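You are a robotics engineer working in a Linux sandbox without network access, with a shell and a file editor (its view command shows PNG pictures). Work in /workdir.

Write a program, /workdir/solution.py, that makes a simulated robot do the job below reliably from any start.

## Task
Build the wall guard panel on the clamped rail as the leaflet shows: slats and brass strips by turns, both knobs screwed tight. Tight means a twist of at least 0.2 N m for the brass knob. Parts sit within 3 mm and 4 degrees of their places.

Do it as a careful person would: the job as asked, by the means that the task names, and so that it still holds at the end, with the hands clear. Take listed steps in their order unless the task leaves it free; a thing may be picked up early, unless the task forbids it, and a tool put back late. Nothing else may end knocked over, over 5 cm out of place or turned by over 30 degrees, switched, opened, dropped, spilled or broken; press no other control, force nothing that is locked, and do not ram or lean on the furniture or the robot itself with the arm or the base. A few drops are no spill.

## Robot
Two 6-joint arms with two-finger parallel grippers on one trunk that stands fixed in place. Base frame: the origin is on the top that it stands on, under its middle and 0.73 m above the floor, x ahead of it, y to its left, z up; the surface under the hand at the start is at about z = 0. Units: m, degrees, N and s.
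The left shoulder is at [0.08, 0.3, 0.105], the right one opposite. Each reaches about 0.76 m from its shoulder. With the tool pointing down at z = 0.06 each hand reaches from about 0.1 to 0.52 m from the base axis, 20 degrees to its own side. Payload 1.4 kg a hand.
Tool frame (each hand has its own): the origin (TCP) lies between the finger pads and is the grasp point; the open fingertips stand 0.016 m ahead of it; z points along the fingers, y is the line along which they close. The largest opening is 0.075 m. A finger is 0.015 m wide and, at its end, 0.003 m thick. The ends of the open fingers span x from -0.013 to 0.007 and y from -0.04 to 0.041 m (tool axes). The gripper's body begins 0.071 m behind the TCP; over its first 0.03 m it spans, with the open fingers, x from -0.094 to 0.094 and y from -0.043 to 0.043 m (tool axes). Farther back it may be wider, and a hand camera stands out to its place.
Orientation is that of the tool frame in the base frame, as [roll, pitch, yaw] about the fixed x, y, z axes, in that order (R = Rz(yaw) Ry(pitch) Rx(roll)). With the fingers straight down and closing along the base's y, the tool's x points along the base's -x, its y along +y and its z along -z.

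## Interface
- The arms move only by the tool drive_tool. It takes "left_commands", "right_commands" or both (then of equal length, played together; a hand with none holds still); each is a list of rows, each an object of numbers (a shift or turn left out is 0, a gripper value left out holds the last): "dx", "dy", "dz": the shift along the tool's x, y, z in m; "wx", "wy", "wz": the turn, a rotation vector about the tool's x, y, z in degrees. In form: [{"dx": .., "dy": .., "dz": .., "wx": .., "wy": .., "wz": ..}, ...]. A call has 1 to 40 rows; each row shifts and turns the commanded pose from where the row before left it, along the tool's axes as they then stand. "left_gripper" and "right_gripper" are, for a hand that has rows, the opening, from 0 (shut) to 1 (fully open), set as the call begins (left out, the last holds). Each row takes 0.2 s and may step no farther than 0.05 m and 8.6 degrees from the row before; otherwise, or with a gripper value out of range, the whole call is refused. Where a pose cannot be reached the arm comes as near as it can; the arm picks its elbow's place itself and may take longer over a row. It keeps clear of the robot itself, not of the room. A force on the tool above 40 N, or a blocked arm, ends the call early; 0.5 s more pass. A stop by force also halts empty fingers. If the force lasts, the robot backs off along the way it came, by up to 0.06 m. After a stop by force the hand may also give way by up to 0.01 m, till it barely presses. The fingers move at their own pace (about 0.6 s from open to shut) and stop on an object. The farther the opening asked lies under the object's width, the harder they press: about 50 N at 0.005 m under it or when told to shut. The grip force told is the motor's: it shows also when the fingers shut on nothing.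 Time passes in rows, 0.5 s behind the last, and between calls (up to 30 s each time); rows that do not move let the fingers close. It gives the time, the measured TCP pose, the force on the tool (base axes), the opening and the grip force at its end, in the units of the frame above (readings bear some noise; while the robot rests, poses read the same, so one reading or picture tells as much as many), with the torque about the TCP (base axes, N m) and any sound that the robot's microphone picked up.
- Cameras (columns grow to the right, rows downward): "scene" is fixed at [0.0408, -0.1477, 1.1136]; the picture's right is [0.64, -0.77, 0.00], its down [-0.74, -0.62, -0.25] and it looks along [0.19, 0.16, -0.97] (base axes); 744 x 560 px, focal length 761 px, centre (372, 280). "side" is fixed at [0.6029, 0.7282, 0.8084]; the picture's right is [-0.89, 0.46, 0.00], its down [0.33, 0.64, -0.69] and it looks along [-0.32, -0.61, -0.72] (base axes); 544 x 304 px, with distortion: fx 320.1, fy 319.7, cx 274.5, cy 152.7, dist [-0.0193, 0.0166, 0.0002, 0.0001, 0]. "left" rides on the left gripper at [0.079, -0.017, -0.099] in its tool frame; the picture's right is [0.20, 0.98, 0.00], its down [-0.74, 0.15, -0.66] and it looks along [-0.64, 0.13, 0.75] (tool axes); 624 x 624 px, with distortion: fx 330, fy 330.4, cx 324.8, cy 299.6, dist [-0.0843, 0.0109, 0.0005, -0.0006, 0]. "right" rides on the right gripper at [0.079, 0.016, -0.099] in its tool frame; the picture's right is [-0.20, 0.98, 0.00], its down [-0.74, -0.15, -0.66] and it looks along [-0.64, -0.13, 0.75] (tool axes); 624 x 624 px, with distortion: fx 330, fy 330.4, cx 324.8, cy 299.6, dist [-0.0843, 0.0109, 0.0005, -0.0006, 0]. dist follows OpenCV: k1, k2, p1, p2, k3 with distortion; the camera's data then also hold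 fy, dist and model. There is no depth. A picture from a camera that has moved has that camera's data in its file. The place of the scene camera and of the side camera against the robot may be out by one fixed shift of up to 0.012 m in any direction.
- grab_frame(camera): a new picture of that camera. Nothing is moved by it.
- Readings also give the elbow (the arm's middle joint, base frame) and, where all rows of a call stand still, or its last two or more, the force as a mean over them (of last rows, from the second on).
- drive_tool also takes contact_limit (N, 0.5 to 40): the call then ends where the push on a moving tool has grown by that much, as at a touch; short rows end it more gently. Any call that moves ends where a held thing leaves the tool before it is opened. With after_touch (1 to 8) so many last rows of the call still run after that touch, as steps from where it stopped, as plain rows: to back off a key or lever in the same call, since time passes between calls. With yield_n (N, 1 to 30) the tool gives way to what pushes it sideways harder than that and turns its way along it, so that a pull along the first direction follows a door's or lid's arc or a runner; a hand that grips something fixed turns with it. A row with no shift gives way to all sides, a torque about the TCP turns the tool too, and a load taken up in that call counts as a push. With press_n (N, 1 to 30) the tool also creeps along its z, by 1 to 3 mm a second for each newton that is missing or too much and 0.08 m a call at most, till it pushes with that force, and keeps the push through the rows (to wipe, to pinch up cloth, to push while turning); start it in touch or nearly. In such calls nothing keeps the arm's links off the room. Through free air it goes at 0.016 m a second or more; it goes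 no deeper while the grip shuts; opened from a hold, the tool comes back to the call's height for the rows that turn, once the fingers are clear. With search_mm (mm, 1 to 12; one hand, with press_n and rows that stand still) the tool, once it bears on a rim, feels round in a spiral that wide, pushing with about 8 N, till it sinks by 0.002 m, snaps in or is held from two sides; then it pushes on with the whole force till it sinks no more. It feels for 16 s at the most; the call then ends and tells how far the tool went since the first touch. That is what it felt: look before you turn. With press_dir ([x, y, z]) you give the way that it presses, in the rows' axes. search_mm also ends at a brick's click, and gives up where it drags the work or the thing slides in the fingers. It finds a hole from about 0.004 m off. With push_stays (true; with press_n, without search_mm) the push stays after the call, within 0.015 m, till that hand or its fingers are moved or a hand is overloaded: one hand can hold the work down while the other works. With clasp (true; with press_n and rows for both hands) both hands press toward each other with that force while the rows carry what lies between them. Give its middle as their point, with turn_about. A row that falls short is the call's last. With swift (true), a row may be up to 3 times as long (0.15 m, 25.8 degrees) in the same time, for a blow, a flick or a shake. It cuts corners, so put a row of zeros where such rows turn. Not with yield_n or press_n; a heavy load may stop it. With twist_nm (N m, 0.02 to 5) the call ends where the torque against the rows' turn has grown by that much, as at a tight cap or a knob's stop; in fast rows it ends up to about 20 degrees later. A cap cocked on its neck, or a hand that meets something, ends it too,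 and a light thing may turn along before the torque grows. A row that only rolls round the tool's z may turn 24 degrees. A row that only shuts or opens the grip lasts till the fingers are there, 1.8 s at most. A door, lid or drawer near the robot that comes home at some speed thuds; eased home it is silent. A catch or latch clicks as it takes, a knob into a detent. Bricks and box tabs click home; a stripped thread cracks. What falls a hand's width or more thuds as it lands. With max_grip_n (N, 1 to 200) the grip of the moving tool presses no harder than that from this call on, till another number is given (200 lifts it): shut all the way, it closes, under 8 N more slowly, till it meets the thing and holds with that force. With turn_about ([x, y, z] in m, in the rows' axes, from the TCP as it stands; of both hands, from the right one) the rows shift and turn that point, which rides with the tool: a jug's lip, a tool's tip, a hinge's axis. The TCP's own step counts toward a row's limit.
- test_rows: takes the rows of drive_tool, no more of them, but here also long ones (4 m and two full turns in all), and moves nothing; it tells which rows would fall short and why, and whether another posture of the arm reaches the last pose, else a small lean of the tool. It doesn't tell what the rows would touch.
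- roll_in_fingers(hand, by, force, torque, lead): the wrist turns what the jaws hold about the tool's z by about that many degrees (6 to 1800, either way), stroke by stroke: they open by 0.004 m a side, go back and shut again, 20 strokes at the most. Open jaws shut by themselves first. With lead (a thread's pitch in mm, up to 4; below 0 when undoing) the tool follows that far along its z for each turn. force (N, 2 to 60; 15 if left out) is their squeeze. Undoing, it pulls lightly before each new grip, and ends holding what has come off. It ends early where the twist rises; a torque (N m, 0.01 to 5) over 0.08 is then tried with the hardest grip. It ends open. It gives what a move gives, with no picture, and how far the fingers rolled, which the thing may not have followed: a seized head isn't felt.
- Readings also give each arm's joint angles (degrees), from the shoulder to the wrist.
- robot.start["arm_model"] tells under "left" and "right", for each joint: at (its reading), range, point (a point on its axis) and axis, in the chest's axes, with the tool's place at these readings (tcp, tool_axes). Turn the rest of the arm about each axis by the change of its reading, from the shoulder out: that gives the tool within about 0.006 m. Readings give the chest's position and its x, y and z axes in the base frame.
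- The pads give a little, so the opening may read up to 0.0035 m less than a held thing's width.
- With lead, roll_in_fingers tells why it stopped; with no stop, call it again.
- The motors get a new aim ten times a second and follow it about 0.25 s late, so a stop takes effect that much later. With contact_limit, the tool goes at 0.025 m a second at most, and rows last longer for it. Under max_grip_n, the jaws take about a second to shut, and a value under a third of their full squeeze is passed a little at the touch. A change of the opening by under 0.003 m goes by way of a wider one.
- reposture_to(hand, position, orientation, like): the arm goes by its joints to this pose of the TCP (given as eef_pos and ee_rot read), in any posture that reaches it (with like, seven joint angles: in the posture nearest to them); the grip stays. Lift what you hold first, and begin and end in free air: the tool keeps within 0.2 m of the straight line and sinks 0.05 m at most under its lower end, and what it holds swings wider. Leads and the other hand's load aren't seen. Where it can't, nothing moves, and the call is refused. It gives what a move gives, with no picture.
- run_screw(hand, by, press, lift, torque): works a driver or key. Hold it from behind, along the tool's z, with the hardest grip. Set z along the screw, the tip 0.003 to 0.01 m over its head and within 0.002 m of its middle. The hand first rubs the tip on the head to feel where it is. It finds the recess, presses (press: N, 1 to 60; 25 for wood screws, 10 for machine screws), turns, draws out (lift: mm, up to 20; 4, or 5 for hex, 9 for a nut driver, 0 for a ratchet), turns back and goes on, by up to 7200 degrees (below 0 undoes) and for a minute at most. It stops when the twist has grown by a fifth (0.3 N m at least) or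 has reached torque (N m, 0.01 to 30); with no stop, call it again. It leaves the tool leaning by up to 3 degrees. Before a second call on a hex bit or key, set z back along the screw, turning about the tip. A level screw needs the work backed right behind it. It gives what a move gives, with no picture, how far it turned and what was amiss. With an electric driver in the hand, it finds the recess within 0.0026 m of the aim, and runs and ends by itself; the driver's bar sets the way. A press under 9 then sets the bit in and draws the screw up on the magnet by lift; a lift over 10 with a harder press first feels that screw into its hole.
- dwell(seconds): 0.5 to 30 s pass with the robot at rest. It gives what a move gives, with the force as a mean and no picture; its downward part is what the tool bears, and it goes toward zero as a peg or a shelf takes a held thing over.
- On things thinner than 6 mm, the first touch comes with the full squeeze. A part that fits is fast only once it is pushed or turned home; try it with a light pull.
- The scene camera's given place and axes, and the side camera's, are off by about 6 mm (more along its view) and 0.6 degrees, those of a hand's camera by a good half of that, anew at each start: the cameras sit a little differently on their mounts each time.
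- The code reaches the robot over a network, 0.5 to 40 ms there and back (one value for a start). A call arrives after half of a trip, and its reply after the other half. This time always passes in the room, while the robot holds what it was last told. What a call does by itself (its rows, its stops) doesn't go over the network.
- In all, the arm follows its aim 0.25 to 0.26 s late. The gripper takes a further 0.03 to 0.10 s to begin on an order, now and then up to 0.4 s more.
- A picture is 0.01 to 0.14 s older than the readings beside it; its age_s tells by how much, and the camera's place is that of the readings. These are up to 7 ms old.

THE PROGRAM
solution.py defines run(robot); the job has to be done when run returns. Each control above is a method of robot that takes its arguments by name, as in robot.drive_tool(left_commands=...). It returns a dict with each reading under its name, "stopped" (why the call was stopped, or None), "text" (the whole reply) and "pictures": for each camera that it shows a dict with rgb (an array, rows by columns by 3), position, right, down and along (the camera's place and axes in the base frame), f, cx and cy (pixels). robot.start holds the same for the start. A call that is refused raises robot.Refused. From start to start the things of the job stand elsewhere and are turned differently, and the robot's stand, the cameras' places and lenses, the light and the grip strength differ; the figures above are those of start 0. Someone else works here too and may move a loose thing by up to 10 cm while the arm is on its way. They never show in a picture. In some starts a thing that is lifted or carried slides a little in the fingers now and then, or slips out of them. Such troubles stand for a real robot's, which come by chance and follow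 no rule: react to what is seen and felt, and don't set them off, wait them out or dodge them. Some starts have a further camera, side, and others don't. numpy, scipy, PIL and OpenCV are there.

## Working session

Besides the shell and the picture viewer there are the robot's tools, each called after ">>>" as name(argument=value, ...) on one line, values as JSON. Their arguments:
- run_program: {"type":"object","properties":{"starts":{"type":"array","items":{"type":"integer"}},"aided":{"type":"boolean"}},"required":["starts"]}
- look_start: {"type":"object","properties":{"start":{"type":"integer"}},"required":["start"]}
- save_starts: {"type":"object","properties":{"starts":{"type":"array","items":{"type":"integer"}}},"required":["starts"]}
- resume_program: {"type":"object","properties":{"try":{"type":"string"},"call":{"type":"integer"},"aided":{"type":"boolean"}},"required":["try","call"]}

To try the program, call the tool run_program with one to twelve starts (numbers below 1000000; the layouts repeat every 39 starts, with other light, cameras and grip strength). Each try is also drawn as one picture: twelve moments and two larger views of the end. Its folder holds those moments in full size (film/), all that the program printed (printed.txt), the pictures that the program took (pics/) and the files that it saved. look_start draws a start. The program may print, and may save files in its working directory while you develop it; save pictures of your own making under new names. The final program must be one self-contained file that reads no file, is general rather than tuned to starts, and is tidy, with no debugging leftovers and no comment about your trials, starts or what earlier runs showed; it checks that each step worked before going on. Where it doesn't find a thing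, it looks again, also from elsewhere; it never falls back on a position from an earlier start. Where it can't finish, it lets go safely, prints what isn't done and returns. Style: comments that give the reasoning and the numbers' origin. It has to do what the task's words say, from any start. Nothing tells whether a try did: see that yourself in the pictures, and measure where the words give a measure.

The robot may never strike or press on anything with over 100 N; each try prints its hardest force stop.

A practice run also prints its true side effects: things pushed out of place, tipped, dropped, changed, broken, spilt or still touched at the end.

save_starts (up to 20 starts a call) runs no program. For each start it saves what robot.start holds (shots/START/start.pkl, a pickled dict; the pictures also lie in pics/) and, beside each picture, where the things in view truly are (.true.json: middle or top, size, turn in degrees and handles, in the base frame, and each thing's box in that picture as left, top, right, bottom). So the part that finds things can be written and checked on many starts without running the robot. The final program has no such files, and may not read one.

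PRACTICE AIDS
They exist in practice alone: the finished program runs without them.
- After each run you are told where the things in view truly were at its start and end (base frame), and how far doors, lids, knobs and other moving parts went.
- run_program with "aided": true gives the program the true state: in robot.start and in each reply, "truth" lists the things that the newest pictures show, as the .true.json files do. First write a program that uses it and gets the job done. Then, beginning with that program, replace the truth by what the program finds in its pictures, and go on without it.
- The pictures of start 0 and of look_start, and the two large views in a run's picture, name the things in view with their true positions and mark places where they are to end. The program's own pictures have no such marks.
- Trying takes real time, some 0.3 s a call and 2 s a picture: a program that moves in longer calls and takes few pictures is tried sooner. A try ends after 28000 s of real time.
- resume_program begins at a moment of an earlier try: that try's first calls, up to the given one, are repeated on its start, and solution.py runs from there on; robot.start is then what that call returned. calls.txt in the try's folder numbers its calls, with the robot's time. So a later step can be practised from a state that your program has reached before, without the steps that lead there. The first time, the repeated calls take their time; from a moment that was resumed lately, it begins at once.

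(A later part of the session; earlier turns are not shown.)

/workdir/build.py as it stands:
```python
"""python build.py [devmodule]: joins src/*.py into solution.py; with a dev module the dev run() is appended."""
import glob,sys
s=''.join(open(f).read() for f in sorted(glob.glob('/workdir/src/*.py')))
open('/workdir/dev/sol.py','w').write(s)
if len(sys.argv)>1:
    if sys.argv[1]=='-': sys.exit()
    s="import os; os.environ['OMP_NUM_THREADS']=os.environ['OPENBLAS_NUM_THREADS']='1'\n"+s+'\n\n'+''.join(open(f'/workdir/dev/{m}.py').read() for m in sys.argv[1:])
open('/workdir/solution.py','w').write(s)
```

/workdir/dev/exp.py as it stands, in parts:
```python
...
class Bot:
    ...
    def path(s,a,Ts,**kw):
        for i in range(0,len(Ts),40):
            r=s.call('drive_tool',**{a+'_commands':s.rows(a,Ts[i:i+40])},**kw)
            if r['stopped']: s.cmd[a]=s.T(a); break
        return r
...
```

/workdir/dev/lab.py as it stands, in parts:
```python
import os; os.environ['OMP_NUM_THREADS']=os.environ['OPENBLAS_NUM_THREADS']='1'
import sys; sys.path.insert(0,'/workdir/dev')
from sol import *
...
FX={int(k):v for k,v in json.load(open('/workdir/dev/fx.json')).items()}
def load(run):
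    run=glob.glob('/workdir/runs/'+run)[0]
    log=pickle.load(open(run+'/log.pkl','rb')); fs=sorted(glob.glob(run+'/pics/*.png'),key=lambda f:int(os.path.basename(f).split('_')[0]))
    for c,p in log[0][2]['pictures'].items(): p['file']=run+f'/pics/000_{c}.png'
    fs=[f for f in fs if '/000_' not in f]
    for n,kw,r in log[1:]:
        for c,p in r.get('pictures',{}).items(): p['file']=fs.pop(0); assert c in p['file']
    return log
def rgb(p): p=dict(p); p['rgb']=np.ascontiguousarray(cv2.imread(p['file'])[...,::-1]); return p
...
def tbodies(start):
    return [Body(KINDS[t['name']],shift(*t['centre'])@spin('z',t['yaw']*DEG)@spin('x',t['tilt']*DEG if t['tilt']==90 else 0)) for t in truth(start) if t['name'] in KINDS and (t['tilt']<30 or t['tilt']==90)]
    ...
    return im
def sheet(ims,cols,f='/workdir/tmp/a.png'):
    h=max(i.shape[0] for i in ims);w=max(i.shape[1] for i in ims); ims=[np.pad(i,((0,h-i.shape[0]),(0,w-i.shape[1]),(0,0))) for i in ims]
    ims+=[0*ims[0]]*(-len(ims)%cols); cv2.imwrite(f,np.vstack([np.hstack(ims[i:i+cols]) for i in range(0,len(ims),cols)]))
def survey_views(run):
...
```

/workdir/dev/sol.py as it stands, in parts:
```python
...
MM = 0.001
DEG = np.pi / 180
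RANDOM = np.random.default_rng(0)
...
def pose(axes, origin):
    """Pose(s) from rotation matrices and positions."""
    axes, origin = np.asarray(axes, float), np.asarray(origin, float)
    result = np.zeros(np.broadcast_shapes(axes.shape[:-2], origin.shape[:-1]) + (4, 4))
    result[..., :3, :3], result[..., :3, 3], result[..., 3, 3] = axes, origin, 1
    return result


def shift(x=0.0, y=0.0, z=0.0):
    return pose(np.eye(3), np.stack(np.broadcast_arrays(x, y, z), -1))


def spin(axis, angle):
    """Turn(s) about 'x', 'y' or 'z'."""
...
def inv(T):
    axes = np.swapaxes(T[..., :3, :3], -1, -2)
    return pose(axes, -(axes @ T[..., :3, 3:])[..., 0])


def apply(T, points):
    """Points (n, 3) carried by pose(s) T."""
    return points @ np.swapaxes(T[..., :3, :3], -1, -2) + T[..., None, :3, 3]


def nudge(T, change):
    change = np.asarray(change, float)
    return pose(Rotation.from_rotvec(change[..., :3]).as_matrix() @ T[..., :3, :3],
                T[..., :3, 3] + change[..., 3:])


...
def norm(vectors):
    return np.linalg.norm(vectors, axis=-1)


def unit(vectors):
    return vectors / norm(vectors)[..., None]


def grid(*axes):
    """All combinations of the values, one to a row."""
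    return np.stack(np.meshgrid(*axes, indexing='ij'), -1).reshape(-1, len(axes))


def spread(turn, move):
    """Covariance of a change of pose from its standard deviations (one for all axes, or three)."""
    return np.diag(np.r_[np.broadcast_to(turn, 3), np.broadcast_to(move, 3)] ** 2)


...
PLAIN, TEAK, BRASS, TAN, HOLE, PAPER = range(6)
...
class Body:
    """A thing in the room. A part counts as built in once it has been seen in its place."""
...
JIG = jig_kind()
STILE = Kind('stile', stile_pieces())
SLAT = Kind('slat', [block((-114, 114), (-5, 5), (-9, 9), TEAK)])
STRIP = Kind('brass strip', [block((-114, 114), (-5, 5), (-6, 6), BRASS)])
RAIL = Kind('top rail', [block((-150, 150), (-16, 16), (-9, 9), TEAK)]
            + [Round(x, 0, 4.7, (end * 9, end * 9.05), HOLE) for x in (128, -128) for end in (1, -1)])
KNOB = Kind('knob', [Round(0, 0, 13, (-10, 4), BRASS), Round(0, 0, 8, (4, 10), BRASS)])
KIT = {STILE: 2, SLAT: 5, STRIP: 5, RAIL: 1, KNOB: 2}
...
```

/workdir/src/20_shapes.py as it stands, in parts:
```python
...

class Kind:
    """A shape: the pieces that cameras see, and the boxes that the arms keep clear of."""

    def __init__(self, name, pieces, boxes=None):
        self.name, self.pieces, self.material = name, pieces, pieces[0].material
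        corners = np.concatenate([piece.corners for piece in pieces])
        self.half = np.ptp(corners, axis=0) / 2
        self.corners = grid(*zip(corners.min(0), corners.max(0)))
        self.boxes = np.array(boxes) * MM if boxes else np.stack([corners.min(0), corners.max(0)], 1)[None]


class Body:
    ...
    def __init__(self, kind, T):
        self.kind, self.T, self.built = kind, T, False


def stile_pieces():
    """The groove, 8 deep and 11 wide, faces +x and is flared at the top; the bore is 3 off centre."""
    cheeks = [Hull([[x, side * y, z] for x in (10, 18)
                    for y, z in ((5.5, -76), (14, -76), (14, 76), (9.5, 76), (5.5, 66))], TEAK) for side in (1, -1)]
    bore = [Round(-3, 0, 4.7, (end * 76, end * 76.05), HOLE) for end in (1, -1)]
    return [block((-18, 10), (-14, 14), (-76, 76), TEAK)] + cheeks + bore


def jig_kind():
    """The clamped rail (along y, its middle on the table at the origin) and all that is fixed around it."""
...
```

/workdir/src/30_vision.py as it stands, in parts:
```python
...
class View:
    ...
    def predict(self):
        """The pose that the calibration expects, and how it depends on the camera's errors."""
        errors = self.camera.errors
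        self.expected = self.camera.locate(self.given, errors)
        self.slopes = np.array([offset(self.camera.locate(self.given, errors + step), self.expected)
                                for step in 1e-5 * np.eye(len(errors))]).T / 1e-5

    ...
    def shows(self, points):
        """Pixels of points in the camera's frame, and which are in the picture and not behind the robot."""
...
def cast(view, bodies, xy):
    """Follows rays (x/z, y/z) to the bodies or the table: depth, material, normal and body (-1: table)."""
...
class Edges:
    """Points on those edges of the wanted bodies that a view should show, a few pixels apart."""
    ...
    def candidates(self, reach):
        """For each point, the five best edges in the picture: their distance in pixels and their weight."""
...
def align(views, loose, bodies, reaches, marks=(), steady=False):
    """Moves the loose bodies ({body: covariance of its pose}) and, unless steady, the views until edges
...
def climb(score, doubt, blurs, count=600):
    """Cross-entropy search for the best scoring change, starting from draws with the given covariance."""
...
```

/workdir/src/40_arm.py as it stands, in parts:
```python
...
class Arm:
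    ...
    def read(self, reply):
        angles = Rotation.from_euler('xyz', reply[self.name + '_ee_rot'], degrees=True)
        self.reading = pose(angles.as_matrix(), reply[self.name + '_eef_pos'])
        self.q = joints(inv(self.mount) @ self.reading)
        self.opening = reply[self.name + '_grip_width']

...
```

```bash
cd /workdir && cat >> dev/lab.py <<'E'
def calibrated(s):
    arms,V,rehide=survey_views(f'007_start{s}'); V=V[:24]
    Ts,J,err=pickle.load(open(f'/workdir/tmp/cal{s}.pkl','rb'))
    for v,T in zip(V,Ts): v.camera.errors=err[v.camera.name]; v.predict(); v.T=T
    rehide(); return arms,V,Body(JIG,J),rehide
E
cat > tmp/d1.py <<'E'
import sys; sys.path.insert(0,'/workdir/dev')
from lab import *
import matplotlib; matplotlib.use('Agg'); import matplotlib.pyplot as plt
fig,ax=plt.subplots(3,4,figsize=(16,11))
for a,s in zip(ax.ravel(),(25,3,4,7,17,19,20,21,24,33,36,38)):
    arms,V,jig,_=calibrated(s); B=tbodies(s); G=jig.T@inv(shift(*FX[s]))
    for b in B: b.T=G@b.T
    D={}
    for v in V:
        xy=RANDOM.uniform(-.9,.9,(6000,2))*(v.size/2/v.focal)
        d,m,n,o=cast(v,[jig]+B,xy); keep=np.ones(len(xy),bool)
        for e in([1,0],[-1,0],[0,1],[0,-1]): keep&=cast(v,[jig]+B,xy+np.array(e)*2/v.focal)[1]==m
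        P=np.c_[xy,np.ones(len(xy))]*d[:,None]; px,ok=v.shows(P); W=apply(inv(jig.T)@v.T,P)
        ok&=keep&(W[:,0]<.11)&(W[:,0]>-.3)&(abs(W[:,1])<.44)
        im=cv2.GaussianBlur(v.rgb.astype('f4'),(0,0),1); p=px[ok].round().astype(int)
        D.setdefault(v.camera.name,[]).append(np.c_[im[p[:,1],p[:,0]],m[ok]])
    for c,d in D.items():
        d=np.concatenate(d); w=np.median(d[d[:,3]==0,:3]/d[d[:,3]==0,:3].mean(1,keepdims=True),0); k=d[:,:3]/w; L=k.mean(1)+12
        for m,col in((0,'gray'),(3,'c'),(1,'r'),(2,'g')):
            i=np.nonzero(d[:,3]==m)[0][::(12 if m==0 else 1)]
            a.plot(((k[:,0]-k[:,2])/L)[i],((k[:,1]-(k[:,0]+k[:,2])/2)/L)[i],'.',ms=1,c=col)
    a.set_xlim(-.3,1.3); a.set_ylim(-.2,.4); a.set_title(s); a.grid()
plt.tight_layout(); plt.savefig('tmp/a.png',dpi=85)
E
python tmp/d1.py
```

```text
Traceback (most recent call last):
  File "/workdir/tmp/d1.py", line 3, in <module>
    import matplotlib; matplotlib.use('Agg'); import matplotlib.pyplot as plt
    ^^^^^^^^^^^^^^^^^
ModuleNotFoundError: No module named 'matplotlib'
```

View /workdir/tmp/a.png

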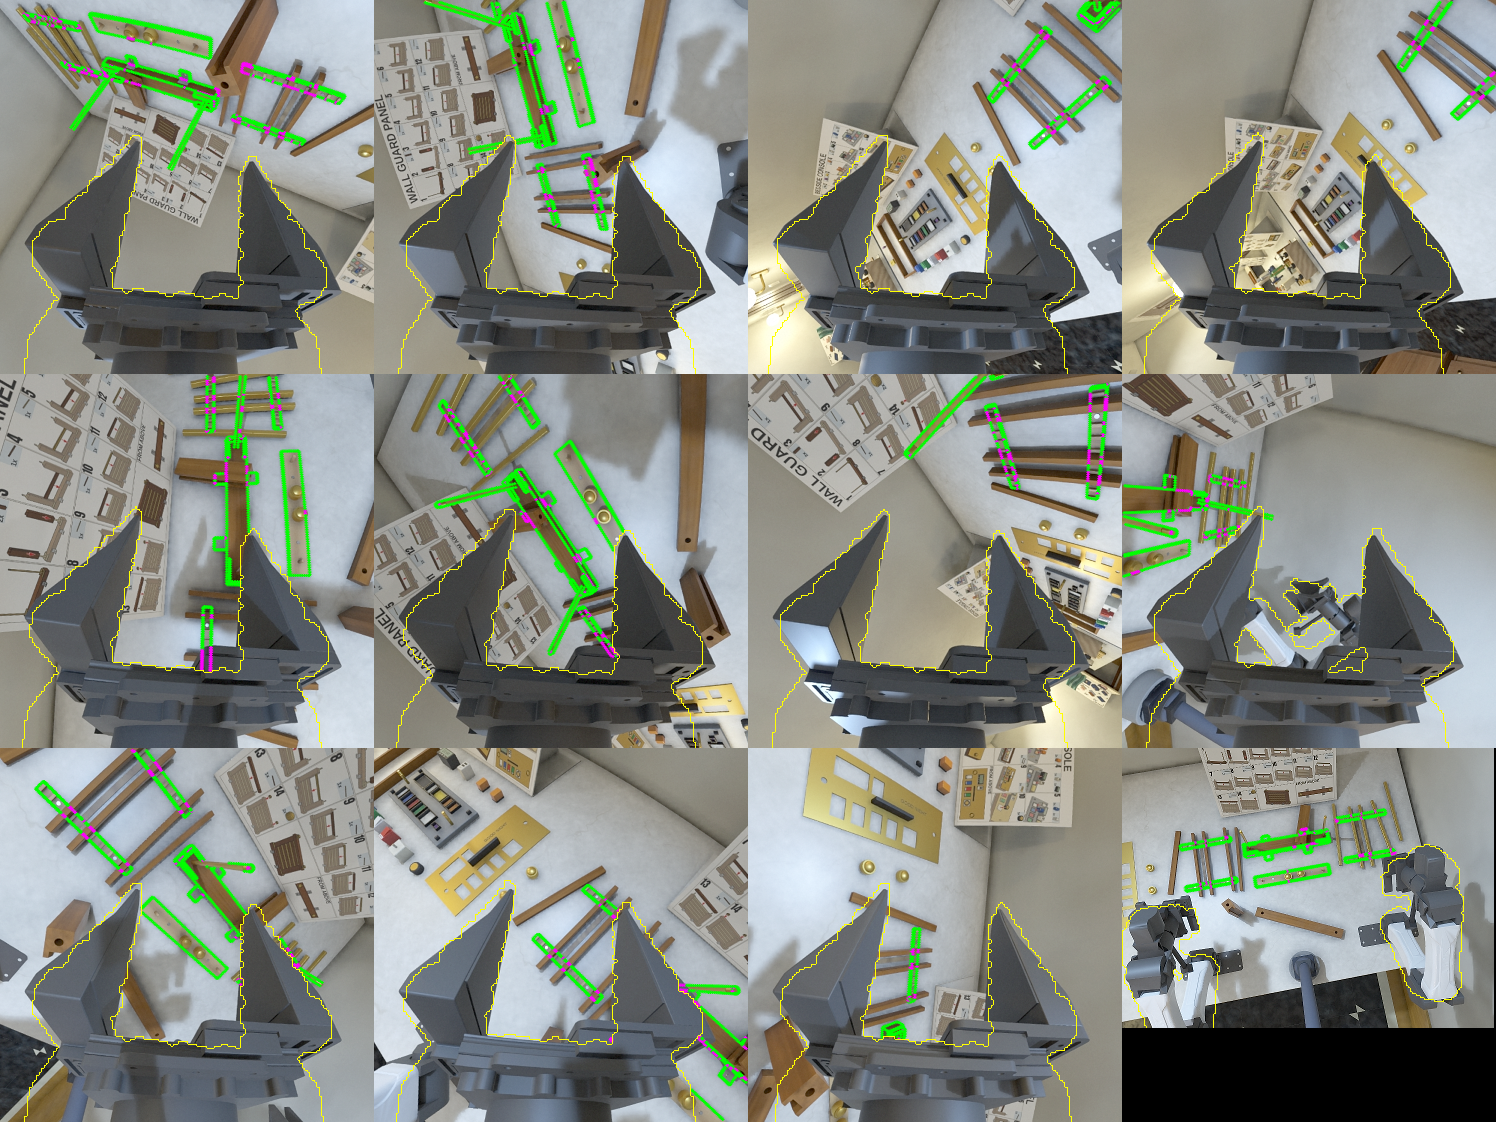

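```bash
cd /workdir && python - <<'E'
s=open('tmp/d1.py').read()
s=s.replace("import matplotlib; matplotlib.use('Agg'); import matplotlib.pyplot as plt\nfig,ax=plt.subplots(3,4,figsize=(16,11))","ims=[]")
s=s.replace("for a,s in zip(ax.ravel(),(25,3,4,7,17,19,20,21,24,33,36,38)):","for s in (25,3,4,7,17,19,20,21,24,33,36,38):\n    a=np.full((240,320,3),255,'u1'); ims.append(a); a[:,20::40]=200; a[::40]=200")
s=s.replace("((0,'gray'),(3,'c'),(1,'r'),(2,'g'))","((0,(90,90,90)),(3,(255,200,0)),(1,(0,0,255)),(2,(0,170,0)))")
s=s.replace("a.plot(((k[:,0]-k[:,2])/L)[i],((k[:,1]-(k[:,0]+k[:,2])/2)/L)[i],'.',ms=1,c=col)","a[np.clip(160-400*((k[:,1]-(k[:,0]+k[:,2])/2)/L)[i],0,239).astype(int),np.clip(60+200*((k[:,0]-k[:,2])/L)[i],0,319).astype(int)]=col")
s=s[:s.index("    a.set_xlim")]+"sheet(ims,4)\n"
open('tmp/d1.py','w').write(s)
E
python tmp/d1.py
```

```text
(no output)
```

View /workdir/tmp/a.png

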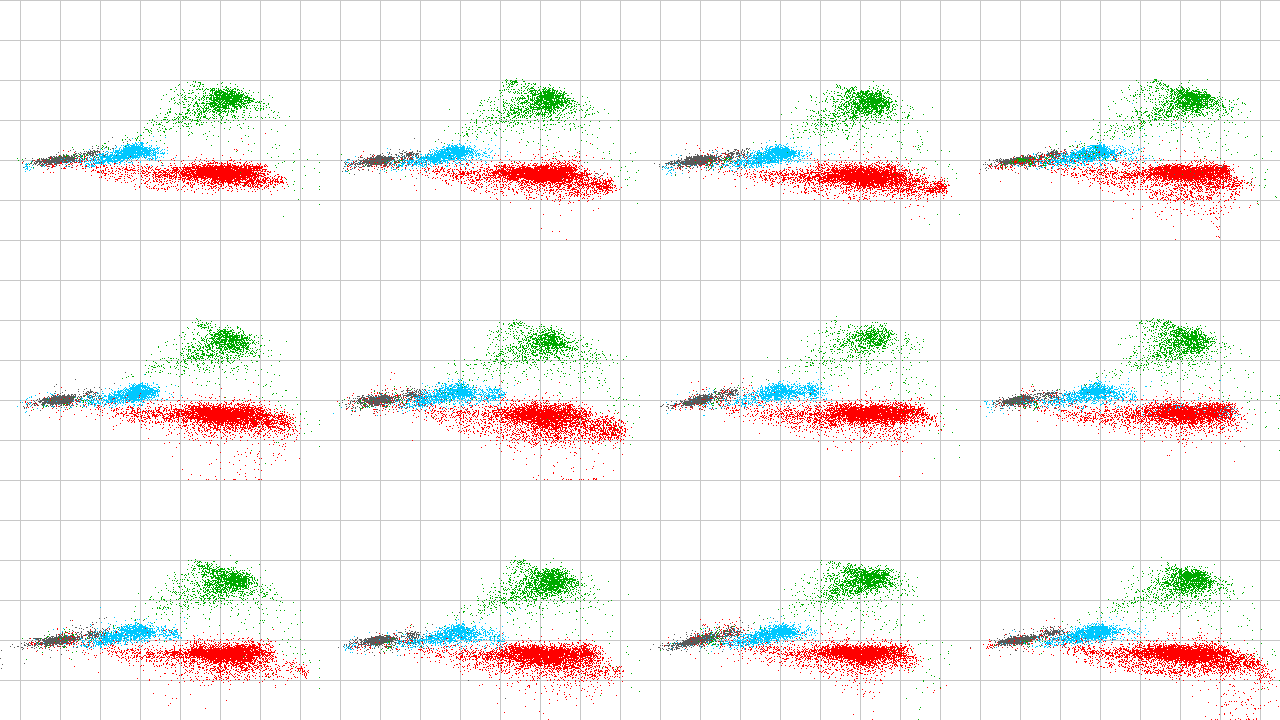

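```bash
cd /workdir && cat > src/35_search.py <<'E'


# -------------------------------------------------------------------------------- finding parts

def colour_maps(view, jig):
    """How surely each pixel is teak, and how surely brass."""
    image = cv2.GaussianBlur(view.rgb.astype('f4'), (0, 0), 0.8) + 1
    # The bare table makes up the greyer half of what lies around the rail, and gives the colour cast.
    table = grid(np.arange(-0.35, 0.1, 0.01), np.arange(-0.44, 0.44, 0.01), [0])
    pixels, shown = view.shows(apply(inv(view.T) @ jig.T, table))
    if shown.sum() > 50:
        samples = image[tuple(pixels[shown].round().astype(int).T[::-1])]
        samples = samples / samples.mean(1, keepdims=True)
        tint = samples[:, 0] - samples[:, 2]
        image /= np.median(samples[tint <= np.percentile(tint, 70)], 0)
    red, green, blue = np.moveaxis(image / (image.mean(2, keepdims=True) + 12), 2, 0)
    # Table, paper and the tan racks have a hue of 0 +- 0.012 on this scale, teak -0.075 and brass +0.11.
    hue = green - (red + blue) / 2 - 0.055 * (red - blue)
    coloured = np.clip((red - blue - 0.1) / 0.25, 0, 1)
    return np.dstack([coloured * np.clip((-hue - 0.01) / 0.03, 0, 1), coloured * np.clip((hue - 0.015) / 0.04, 0, 1)])


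def box_distance(points, low, high):
    """Distance from a box, negative inside."""
    beyond = np.maximum(low - points, points - high)
    return norm(np.maximum(beyond, 0)) + np.minimum(beyond.max(-1), 0)


class Cloud:
    """The space over the bench as cubes; those that look like teak or brass from every side are filled."""

    STEP = 3 * MM

    def __init__(self, views, jig):
        self.low = jig.T[:3, 3] + [-0.42, -0.47, self.STEP / 2]
        shape = (np.array([0.72, 0.98, 0.17]) / self.STEP).astype(int)
        cells = np.indices(shape, 'i2').reshape(3, -1).T
        votes, seen = np.zeros((len(cells), 2), 'f4'), np.zeros(len(cells), 'f4')
        for view in views:
            maps = colour_maps(view, jig)
            for first in range(0, len(cells), 200000):
                some = slice(first, first + 200000)
                pixels, shown = view.shows(apply(inv(view.T), self.low + self.STEP * cells[some]))
                votes[some][shown] += maps[tuple(pixels[shown].round().astype(int).T[::-1])]
                seen[some] += shown
            alive = seen - votes.sum(1) < 1.5 + 0.4 * seen
            cells, votes, seen = cells[alive], votes[alive], seen[alive]
        self.cells, self.points = cells, self.low + self.STEP * cells
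        filled = np.clip((votes.sum(1) / (seen + 0.6) - 0.45) / 0.35, 0, 1)
        brass = np.clip(votes[:, 1] / (votes.sum(1) + 1e-6) * 2 - 0.5, 0, 1)
        self.fields = {TEAK: np.zeros(shape, 'f4'), BRASS: np.zeros(shape, 'f4')}
        self.fields[TEAK][tuple(cells.T)], self.fields[BRASS][tuple(cells.T)] = filled * (1 - brass), filled * brass

    def remove(self, body):
        local = apply(inv(body.T), self.points)
        inside = np.min([box_distance(local, *box) for box in body.kind.boxes], 0) < 2.5 * MM
        for field in self.fields.values():
            field[tuple(self.cells[inside].T)] = 0

    def at(self, material, points):
        spots = np.moveaxis((points - self.low) / self.STEP, -1, 0)
        return ndimage.map_coordinates(self.fields[material], spots, order=1, mode='grid-constant')

    def fit(self, kind, poses):
        """How well the kind's inside is filled at these poses, and a shell around it empty."""
        inside = grid(*[np.linspace(-1, 1, 16 if half > 0.05 else 3) * (half - 2.5 * MM) for half in kind.half])
        shell = np.concatenate([np.where(np.arange(3) == axis, side * (kind.half + 4 * MM), inside)
                                [side * inside[:, axis] > kind.half[axis] - 3 * MM] for axis in range(3) for side in (1, -1)])
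        ends = shell[np.abs(shell).max(1) > kind.half.max() + MM]
        filling = [self.at(kind.material, apply(poses, points)).mean(-1) for points in (inside, shell, ends)]
        return filling[0] - 0.4 * filling[1] - 0.15 * filling[2]

    def best(self, kind):
        """The pose at which the kind fits the cloud best, or None."""
        filled = self.points[self.fields[kind.material][tuple(self.cells.T)] > 0.6]
        if len(filled) < 20:
            return None
        if kind is KNOB:
            poses = pose(np.eye(3), filled[RANDOM.integers(len(filled), size=4000)])
        else:
            # Two filled cubes nearly a part's length apart propose its axis.
            a, b = filled[RANDOM.integers(len(filled), size=(2, 600000))]
            apart = np.abs(norm(b - a) / kind.half.max() - 1.75) < 0.25
            a, b = a[apart], b[apart]
            if not len(a):
                return None
            joined = self.at(kind.material, np.linspace(a, b, 12)).mean(0)
            a, b = (ends[np.argsort(-joined)[:150]] for ends in (a, b))
            axis = unit(b - a)
            level = unit(np.cross([1e-6, 0, 1], axis))
            poses = pose(np.stack([axis, level, np.cross(axis, level)], -1), (a + b) / 2)
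            rolls = spin('x', np.arange(0, 180, 22.5) * DEG) @ spin('y', 90 * DEG) if kind is STILE else spin('x', np.r_[0, 90 * DEG])
            poses = (poses[:, None] @ rolls).reshape(-1, 4, 4)
        start = poses[self.fit(kind, poses).argmax()]
        axes = linalg.block_diag(start[:3, :3], start[:3, :3])
        doubt = axes @ spread(0.003 / kind.half[::-1].clip(0.03), 0.1 * kind.half.clip(0.02)) @ axes.T
        T = nudge(start, climb(lambda draws, _: self.fit(kind, nudge(start, draws)), doubt, range(8), 150))
        return T if self.fit(kind, T) > 0.25 else None


def agreement(views, body, bodies):
    """Of the body's edge points that the views should show: how many they do show, and how many there are."""
    shown = total = 0
    for view in views:
        place, weight = Edges(view, [body], bodies).candidates(3)
        shown += np.minimum((weight * np.exp(-0.5 * place ** 2)).max(1, initial=0) / 0.2, 1).sum()
        total += len(place)
    return shown, total


def guesses(kind, T):
    """The ways in which a part can lie that the cloud cannot tell apart."""
    if kind is KNOB:
        return [pose(np.eye(3), T[:3, 3])]
    if kind is STILE:
        return [T @ spin('x', flip * DEG) @ spin('z', turn * DEG) for flip in (0, 180) for turn in (0, 90, 180, 270)
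                if (T @ spin('x', flip * DEG))[2, 2] > -0.9]
    level = unit(np.cross([1e-6, 0, 1], T[:3, 0]))
    upright = pose(np.stack([T[:3, 0], level, np.cross(T[:3, 0], level)], -1), T[:3, 3])
    return [upright, upright @ spin('x', 90 * DEG)]


def settle(views, body, bodies):
    """Gives the body the best of its guesses after aligning each. Returns the share of its edges that are seen."""
    results = []
    for T in guesses(body.kind, body.T):
        body.T = T
        axes = linalg.block_diag(T[:3, :3], T[:3, :3])
        align(views, {body: axes @ spread(0.002 / body.kind.half[::-1].clip(0.012), 3 * MM) @ axes.T}, bodies, (6, 4, 3), steady=True)
        shown, total = agreement(views, body, bodies)
        results.append((shown / (total + 10), len(results), body.T))
    share, _, body.T = max(results)
    return share
E
python build.py - && cat > tmp/d2.py <<'E'
import sys; sys.path.insert(0,'/workdir/dev')
from lab import *
ims=[]
for s in map(int,sys.argv[1:]):
    arms,V,jig,_=calibrated(s); B=tbodies(s); G=jig.T@inv(shift(*FX[s]))
    t0=time.process_time(); c=Cloud(V,jig); c.remove(jig); t1=time.process_time()
    im=np.dstack([0*c.fields[TEAK].max(2),c.fields[BRASS].max(2),c.fields[TEAK].max(2)+c.fields[BRASS].max(2)]); im=cv2.resize((255*im.clip(0,1)).astype('u1')[::-1,::-1],None,fx=1.5,fy=1.5)
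    P=[]
    for k in (RAIL,STILE,SLAT,STRIP,KNOB):
        for i in range(KIT[k]):
            T=c.best(k)
            if T is None: print('none',k.name); continue
            b=Body(k,T); b.f=c.fit(k,T); c.remove(b); P.append(b)
            p=(apply(T,k.corners)-c.low)/c.STEP; p=(np.array(c.fields[TEAK].shape[1::-1])-.5-p[:,1::-1])*1.5
            cv2.polylines(im,[cv2.convexHull(p.astype('i4'))],True,(255,255,0))
    print(s,'t',round(t1-t0,1),round(time.process_time()-t1,1),len(c.cells),np.array([b.f for b in P]))
    ims.append(im)
sheet(ims,3)
E
python tmp/d2.py 25 3 4 7 17 21 24 33 38
```

```text
Traceback (most recent call last):
  File "/workdir/tmp/d2.py", line 6, in <module>
    t0=time.process_time(); c=Cloud(V,jig); c.remove(jig); t1=time.process_time()
                                            ~~~~~~~~^^^^^
  File "/workdir/dev/sol.py", line 565, in remove
    inside = np.min([box_distance(local, *box) for box in body.kind.boxes], 0) < 2.5 * MM
                     ~~~~~~~~~~~~^^^^^^^^^^^^^
TypeError: box_distance() takes 3 positional arguments but 4 were given
```

View /workdir/tmp/a.png

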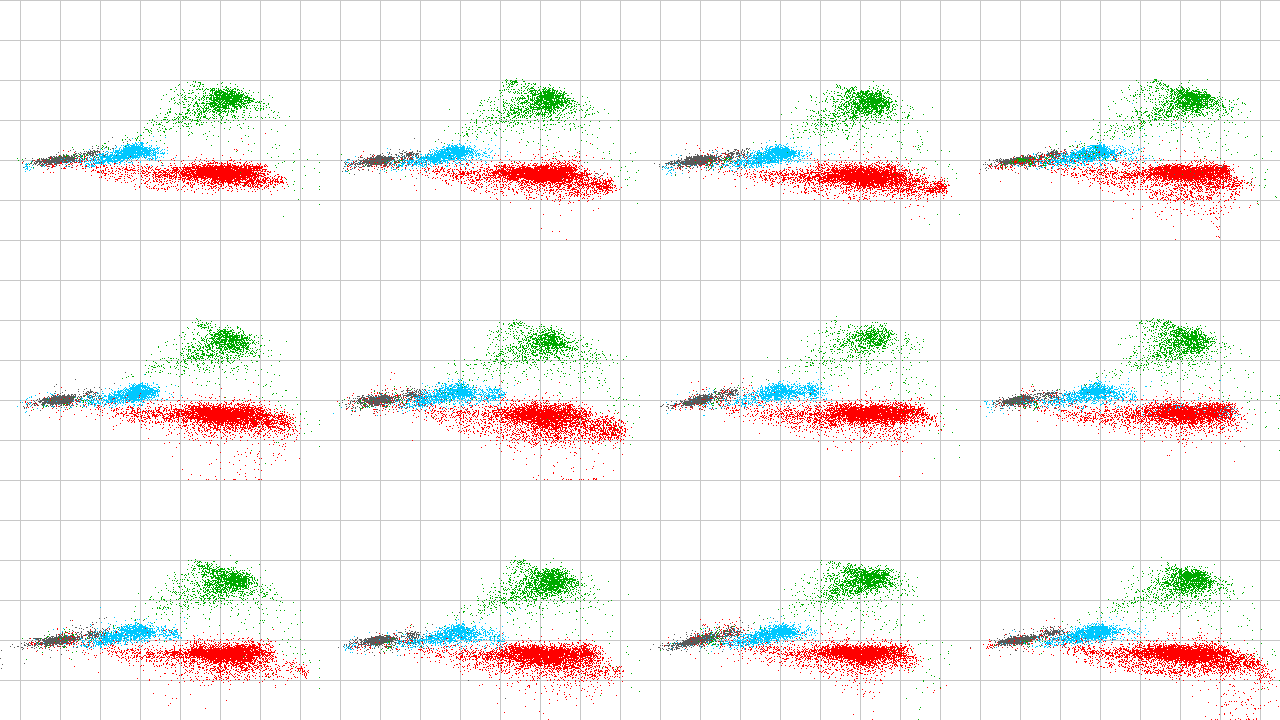

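```bash
cd /workdir && python - <<'E'
s=open('src/35_search.py').read()
s=s.replace('''def box_distance(points, low, high):
    """Distance from a box, negative inside."""
    beyond = np.maximum(low - points, points - high)
    return norm(np.maximum(beyond, 0)) + np.minimum(beyond.max(-1), 0)


''','')
s=s.replace('''        local = apply(inv(body.T), self.points)
        inside = np.min([box_distance(local, *box) for box in body.kind.boxes], 0) < 2.5 * MM
''','''        inside = body.distance(self.points) < 2.5 * MM
''')
s=s.replace('''        axes = linalg.block_diag(start[:3, :3], start[:3, :3])
        doubt = axes @ spread(0.003 / kind.half[::-1].clip(0.03), 0.1 * kind.half.clip(0.02)) @ axes.T
''','''        doubt = Body(kind, start).doubt(3 * MM, 0.1 * kind.half.clip(0.02))
''')
s=s.replace('''        axes = linalg.block_diag(T[:3, :3], T[:3, :3])
        align(views, {body: axes @ spread(0.002 / body.kind.half[::-1].clip(0.012), 3 * MM) @ axes.T}, bodies, (6, 4, 3), steady=True)
''','''        align(views, {body: body.doubt(2 * MM, 3 * MM)}, bodies, (6, 4, 3), steady=True)
''')
open('src/35_search.py','w').write(s)
s=open('src/20_shapes.py').read()
s=s.replace('''        self.kind, self.T, self.built = kind, T, False
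''','''        self.kind, self.T, self.built = kind, T, False

    def distance(self, points):
        local = apply(inv(self.T), points)
        return np.min([box_distance(local, box) for box in self.kind.boxes], 0)

    def doubt(self, sway, move):
        """Covariance of its pose when, about its own axes, its ends may sway and its middle move by so much."""
        levers = np.maximum(np.roll(self.kind.half, 1), np.roll(self.kind.half, 2))
        axes = linalg.block_diag(self.T[:3, :3], self.T[:3, :3])
        return axes @ spread(sway / levers.clip(0.015), move) @ axes.T
''')
s=s.replace('''class Kind:''','''def box_distance(points, box):
    """Distance from a box that is given by its three ranges; negative inside."""
    beyond = np.maximum(box[..., 0] - points, points - box[..., 1])
    return norm(np.maximum(beyond, 0)) + np.minimum(beyond.max(-1), 0)


class Kind:''')
open('src/20_shapes.py','w').write(s)
E
python build.py - && python tmp/d2.py 25 3 4 7 17 21 24 33 38
```

```text
25 t 11.9 4.4 639443 [0.89 0.58 0.67 0.88 0.94 0.89 0.76 0.81 0.95 0.91 0.9  0.92 0.91 0.59 0.63]
3 t 11.6 4.8 547843 [0.86 0.75 0.71 0.93 0.9  0.78 0.77 0.78 0.92 0.89 0.91 0.94 0.92 0.61 0.58]
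4 t 10.9 4.9 580591 [0.9  0.76 0.73 0.91 0.73 0.94 0.75 0.72 0.91 0.89 0.89 0.88 0.89 0.62 0.62]
7 t 10.7 4.6 491402 [0.78 0.67 0.66 0.89 0.82 0.75 0.85 0.77 0.95 0.92 0.9  0.91 0.88 0.58 0.61]
17 t 10.2 5.8 542271 [0.91 0.76 0.76 0.9  0.73 0.82 0.73 0.78 0.9  0.91 0.88 0.92 0.87 0.6  0.61]
21 t 10.3 4.1 453535 [0.86 0.73 0.72 0.77 0.76 0.89 0.74 0.73 0.9  0.91 0.9  0.91 0.89 0.57 0.55]
24 t 12.7 5.8 1180025 [0.89 0.71 0.59 0.85 0.89 0.71 0.75 0.72 0.91 0.9  0.89 0.91 0.9  0.58 0.59]
33 t 10.7 4.2 662096 [0.8  0.7  0.7  0.92 0.76 0.82 0.77 0.76 0.94 0.92 0.91 0.91 0.89 0.58 0.59]
38 t 8.6 4.3 505291 [0.92 0.73 0.76 0.81 0.89 0.92 0.73 0.77 0.92 0.92 0.89 0.88 0.79 0.6  0.54]
```

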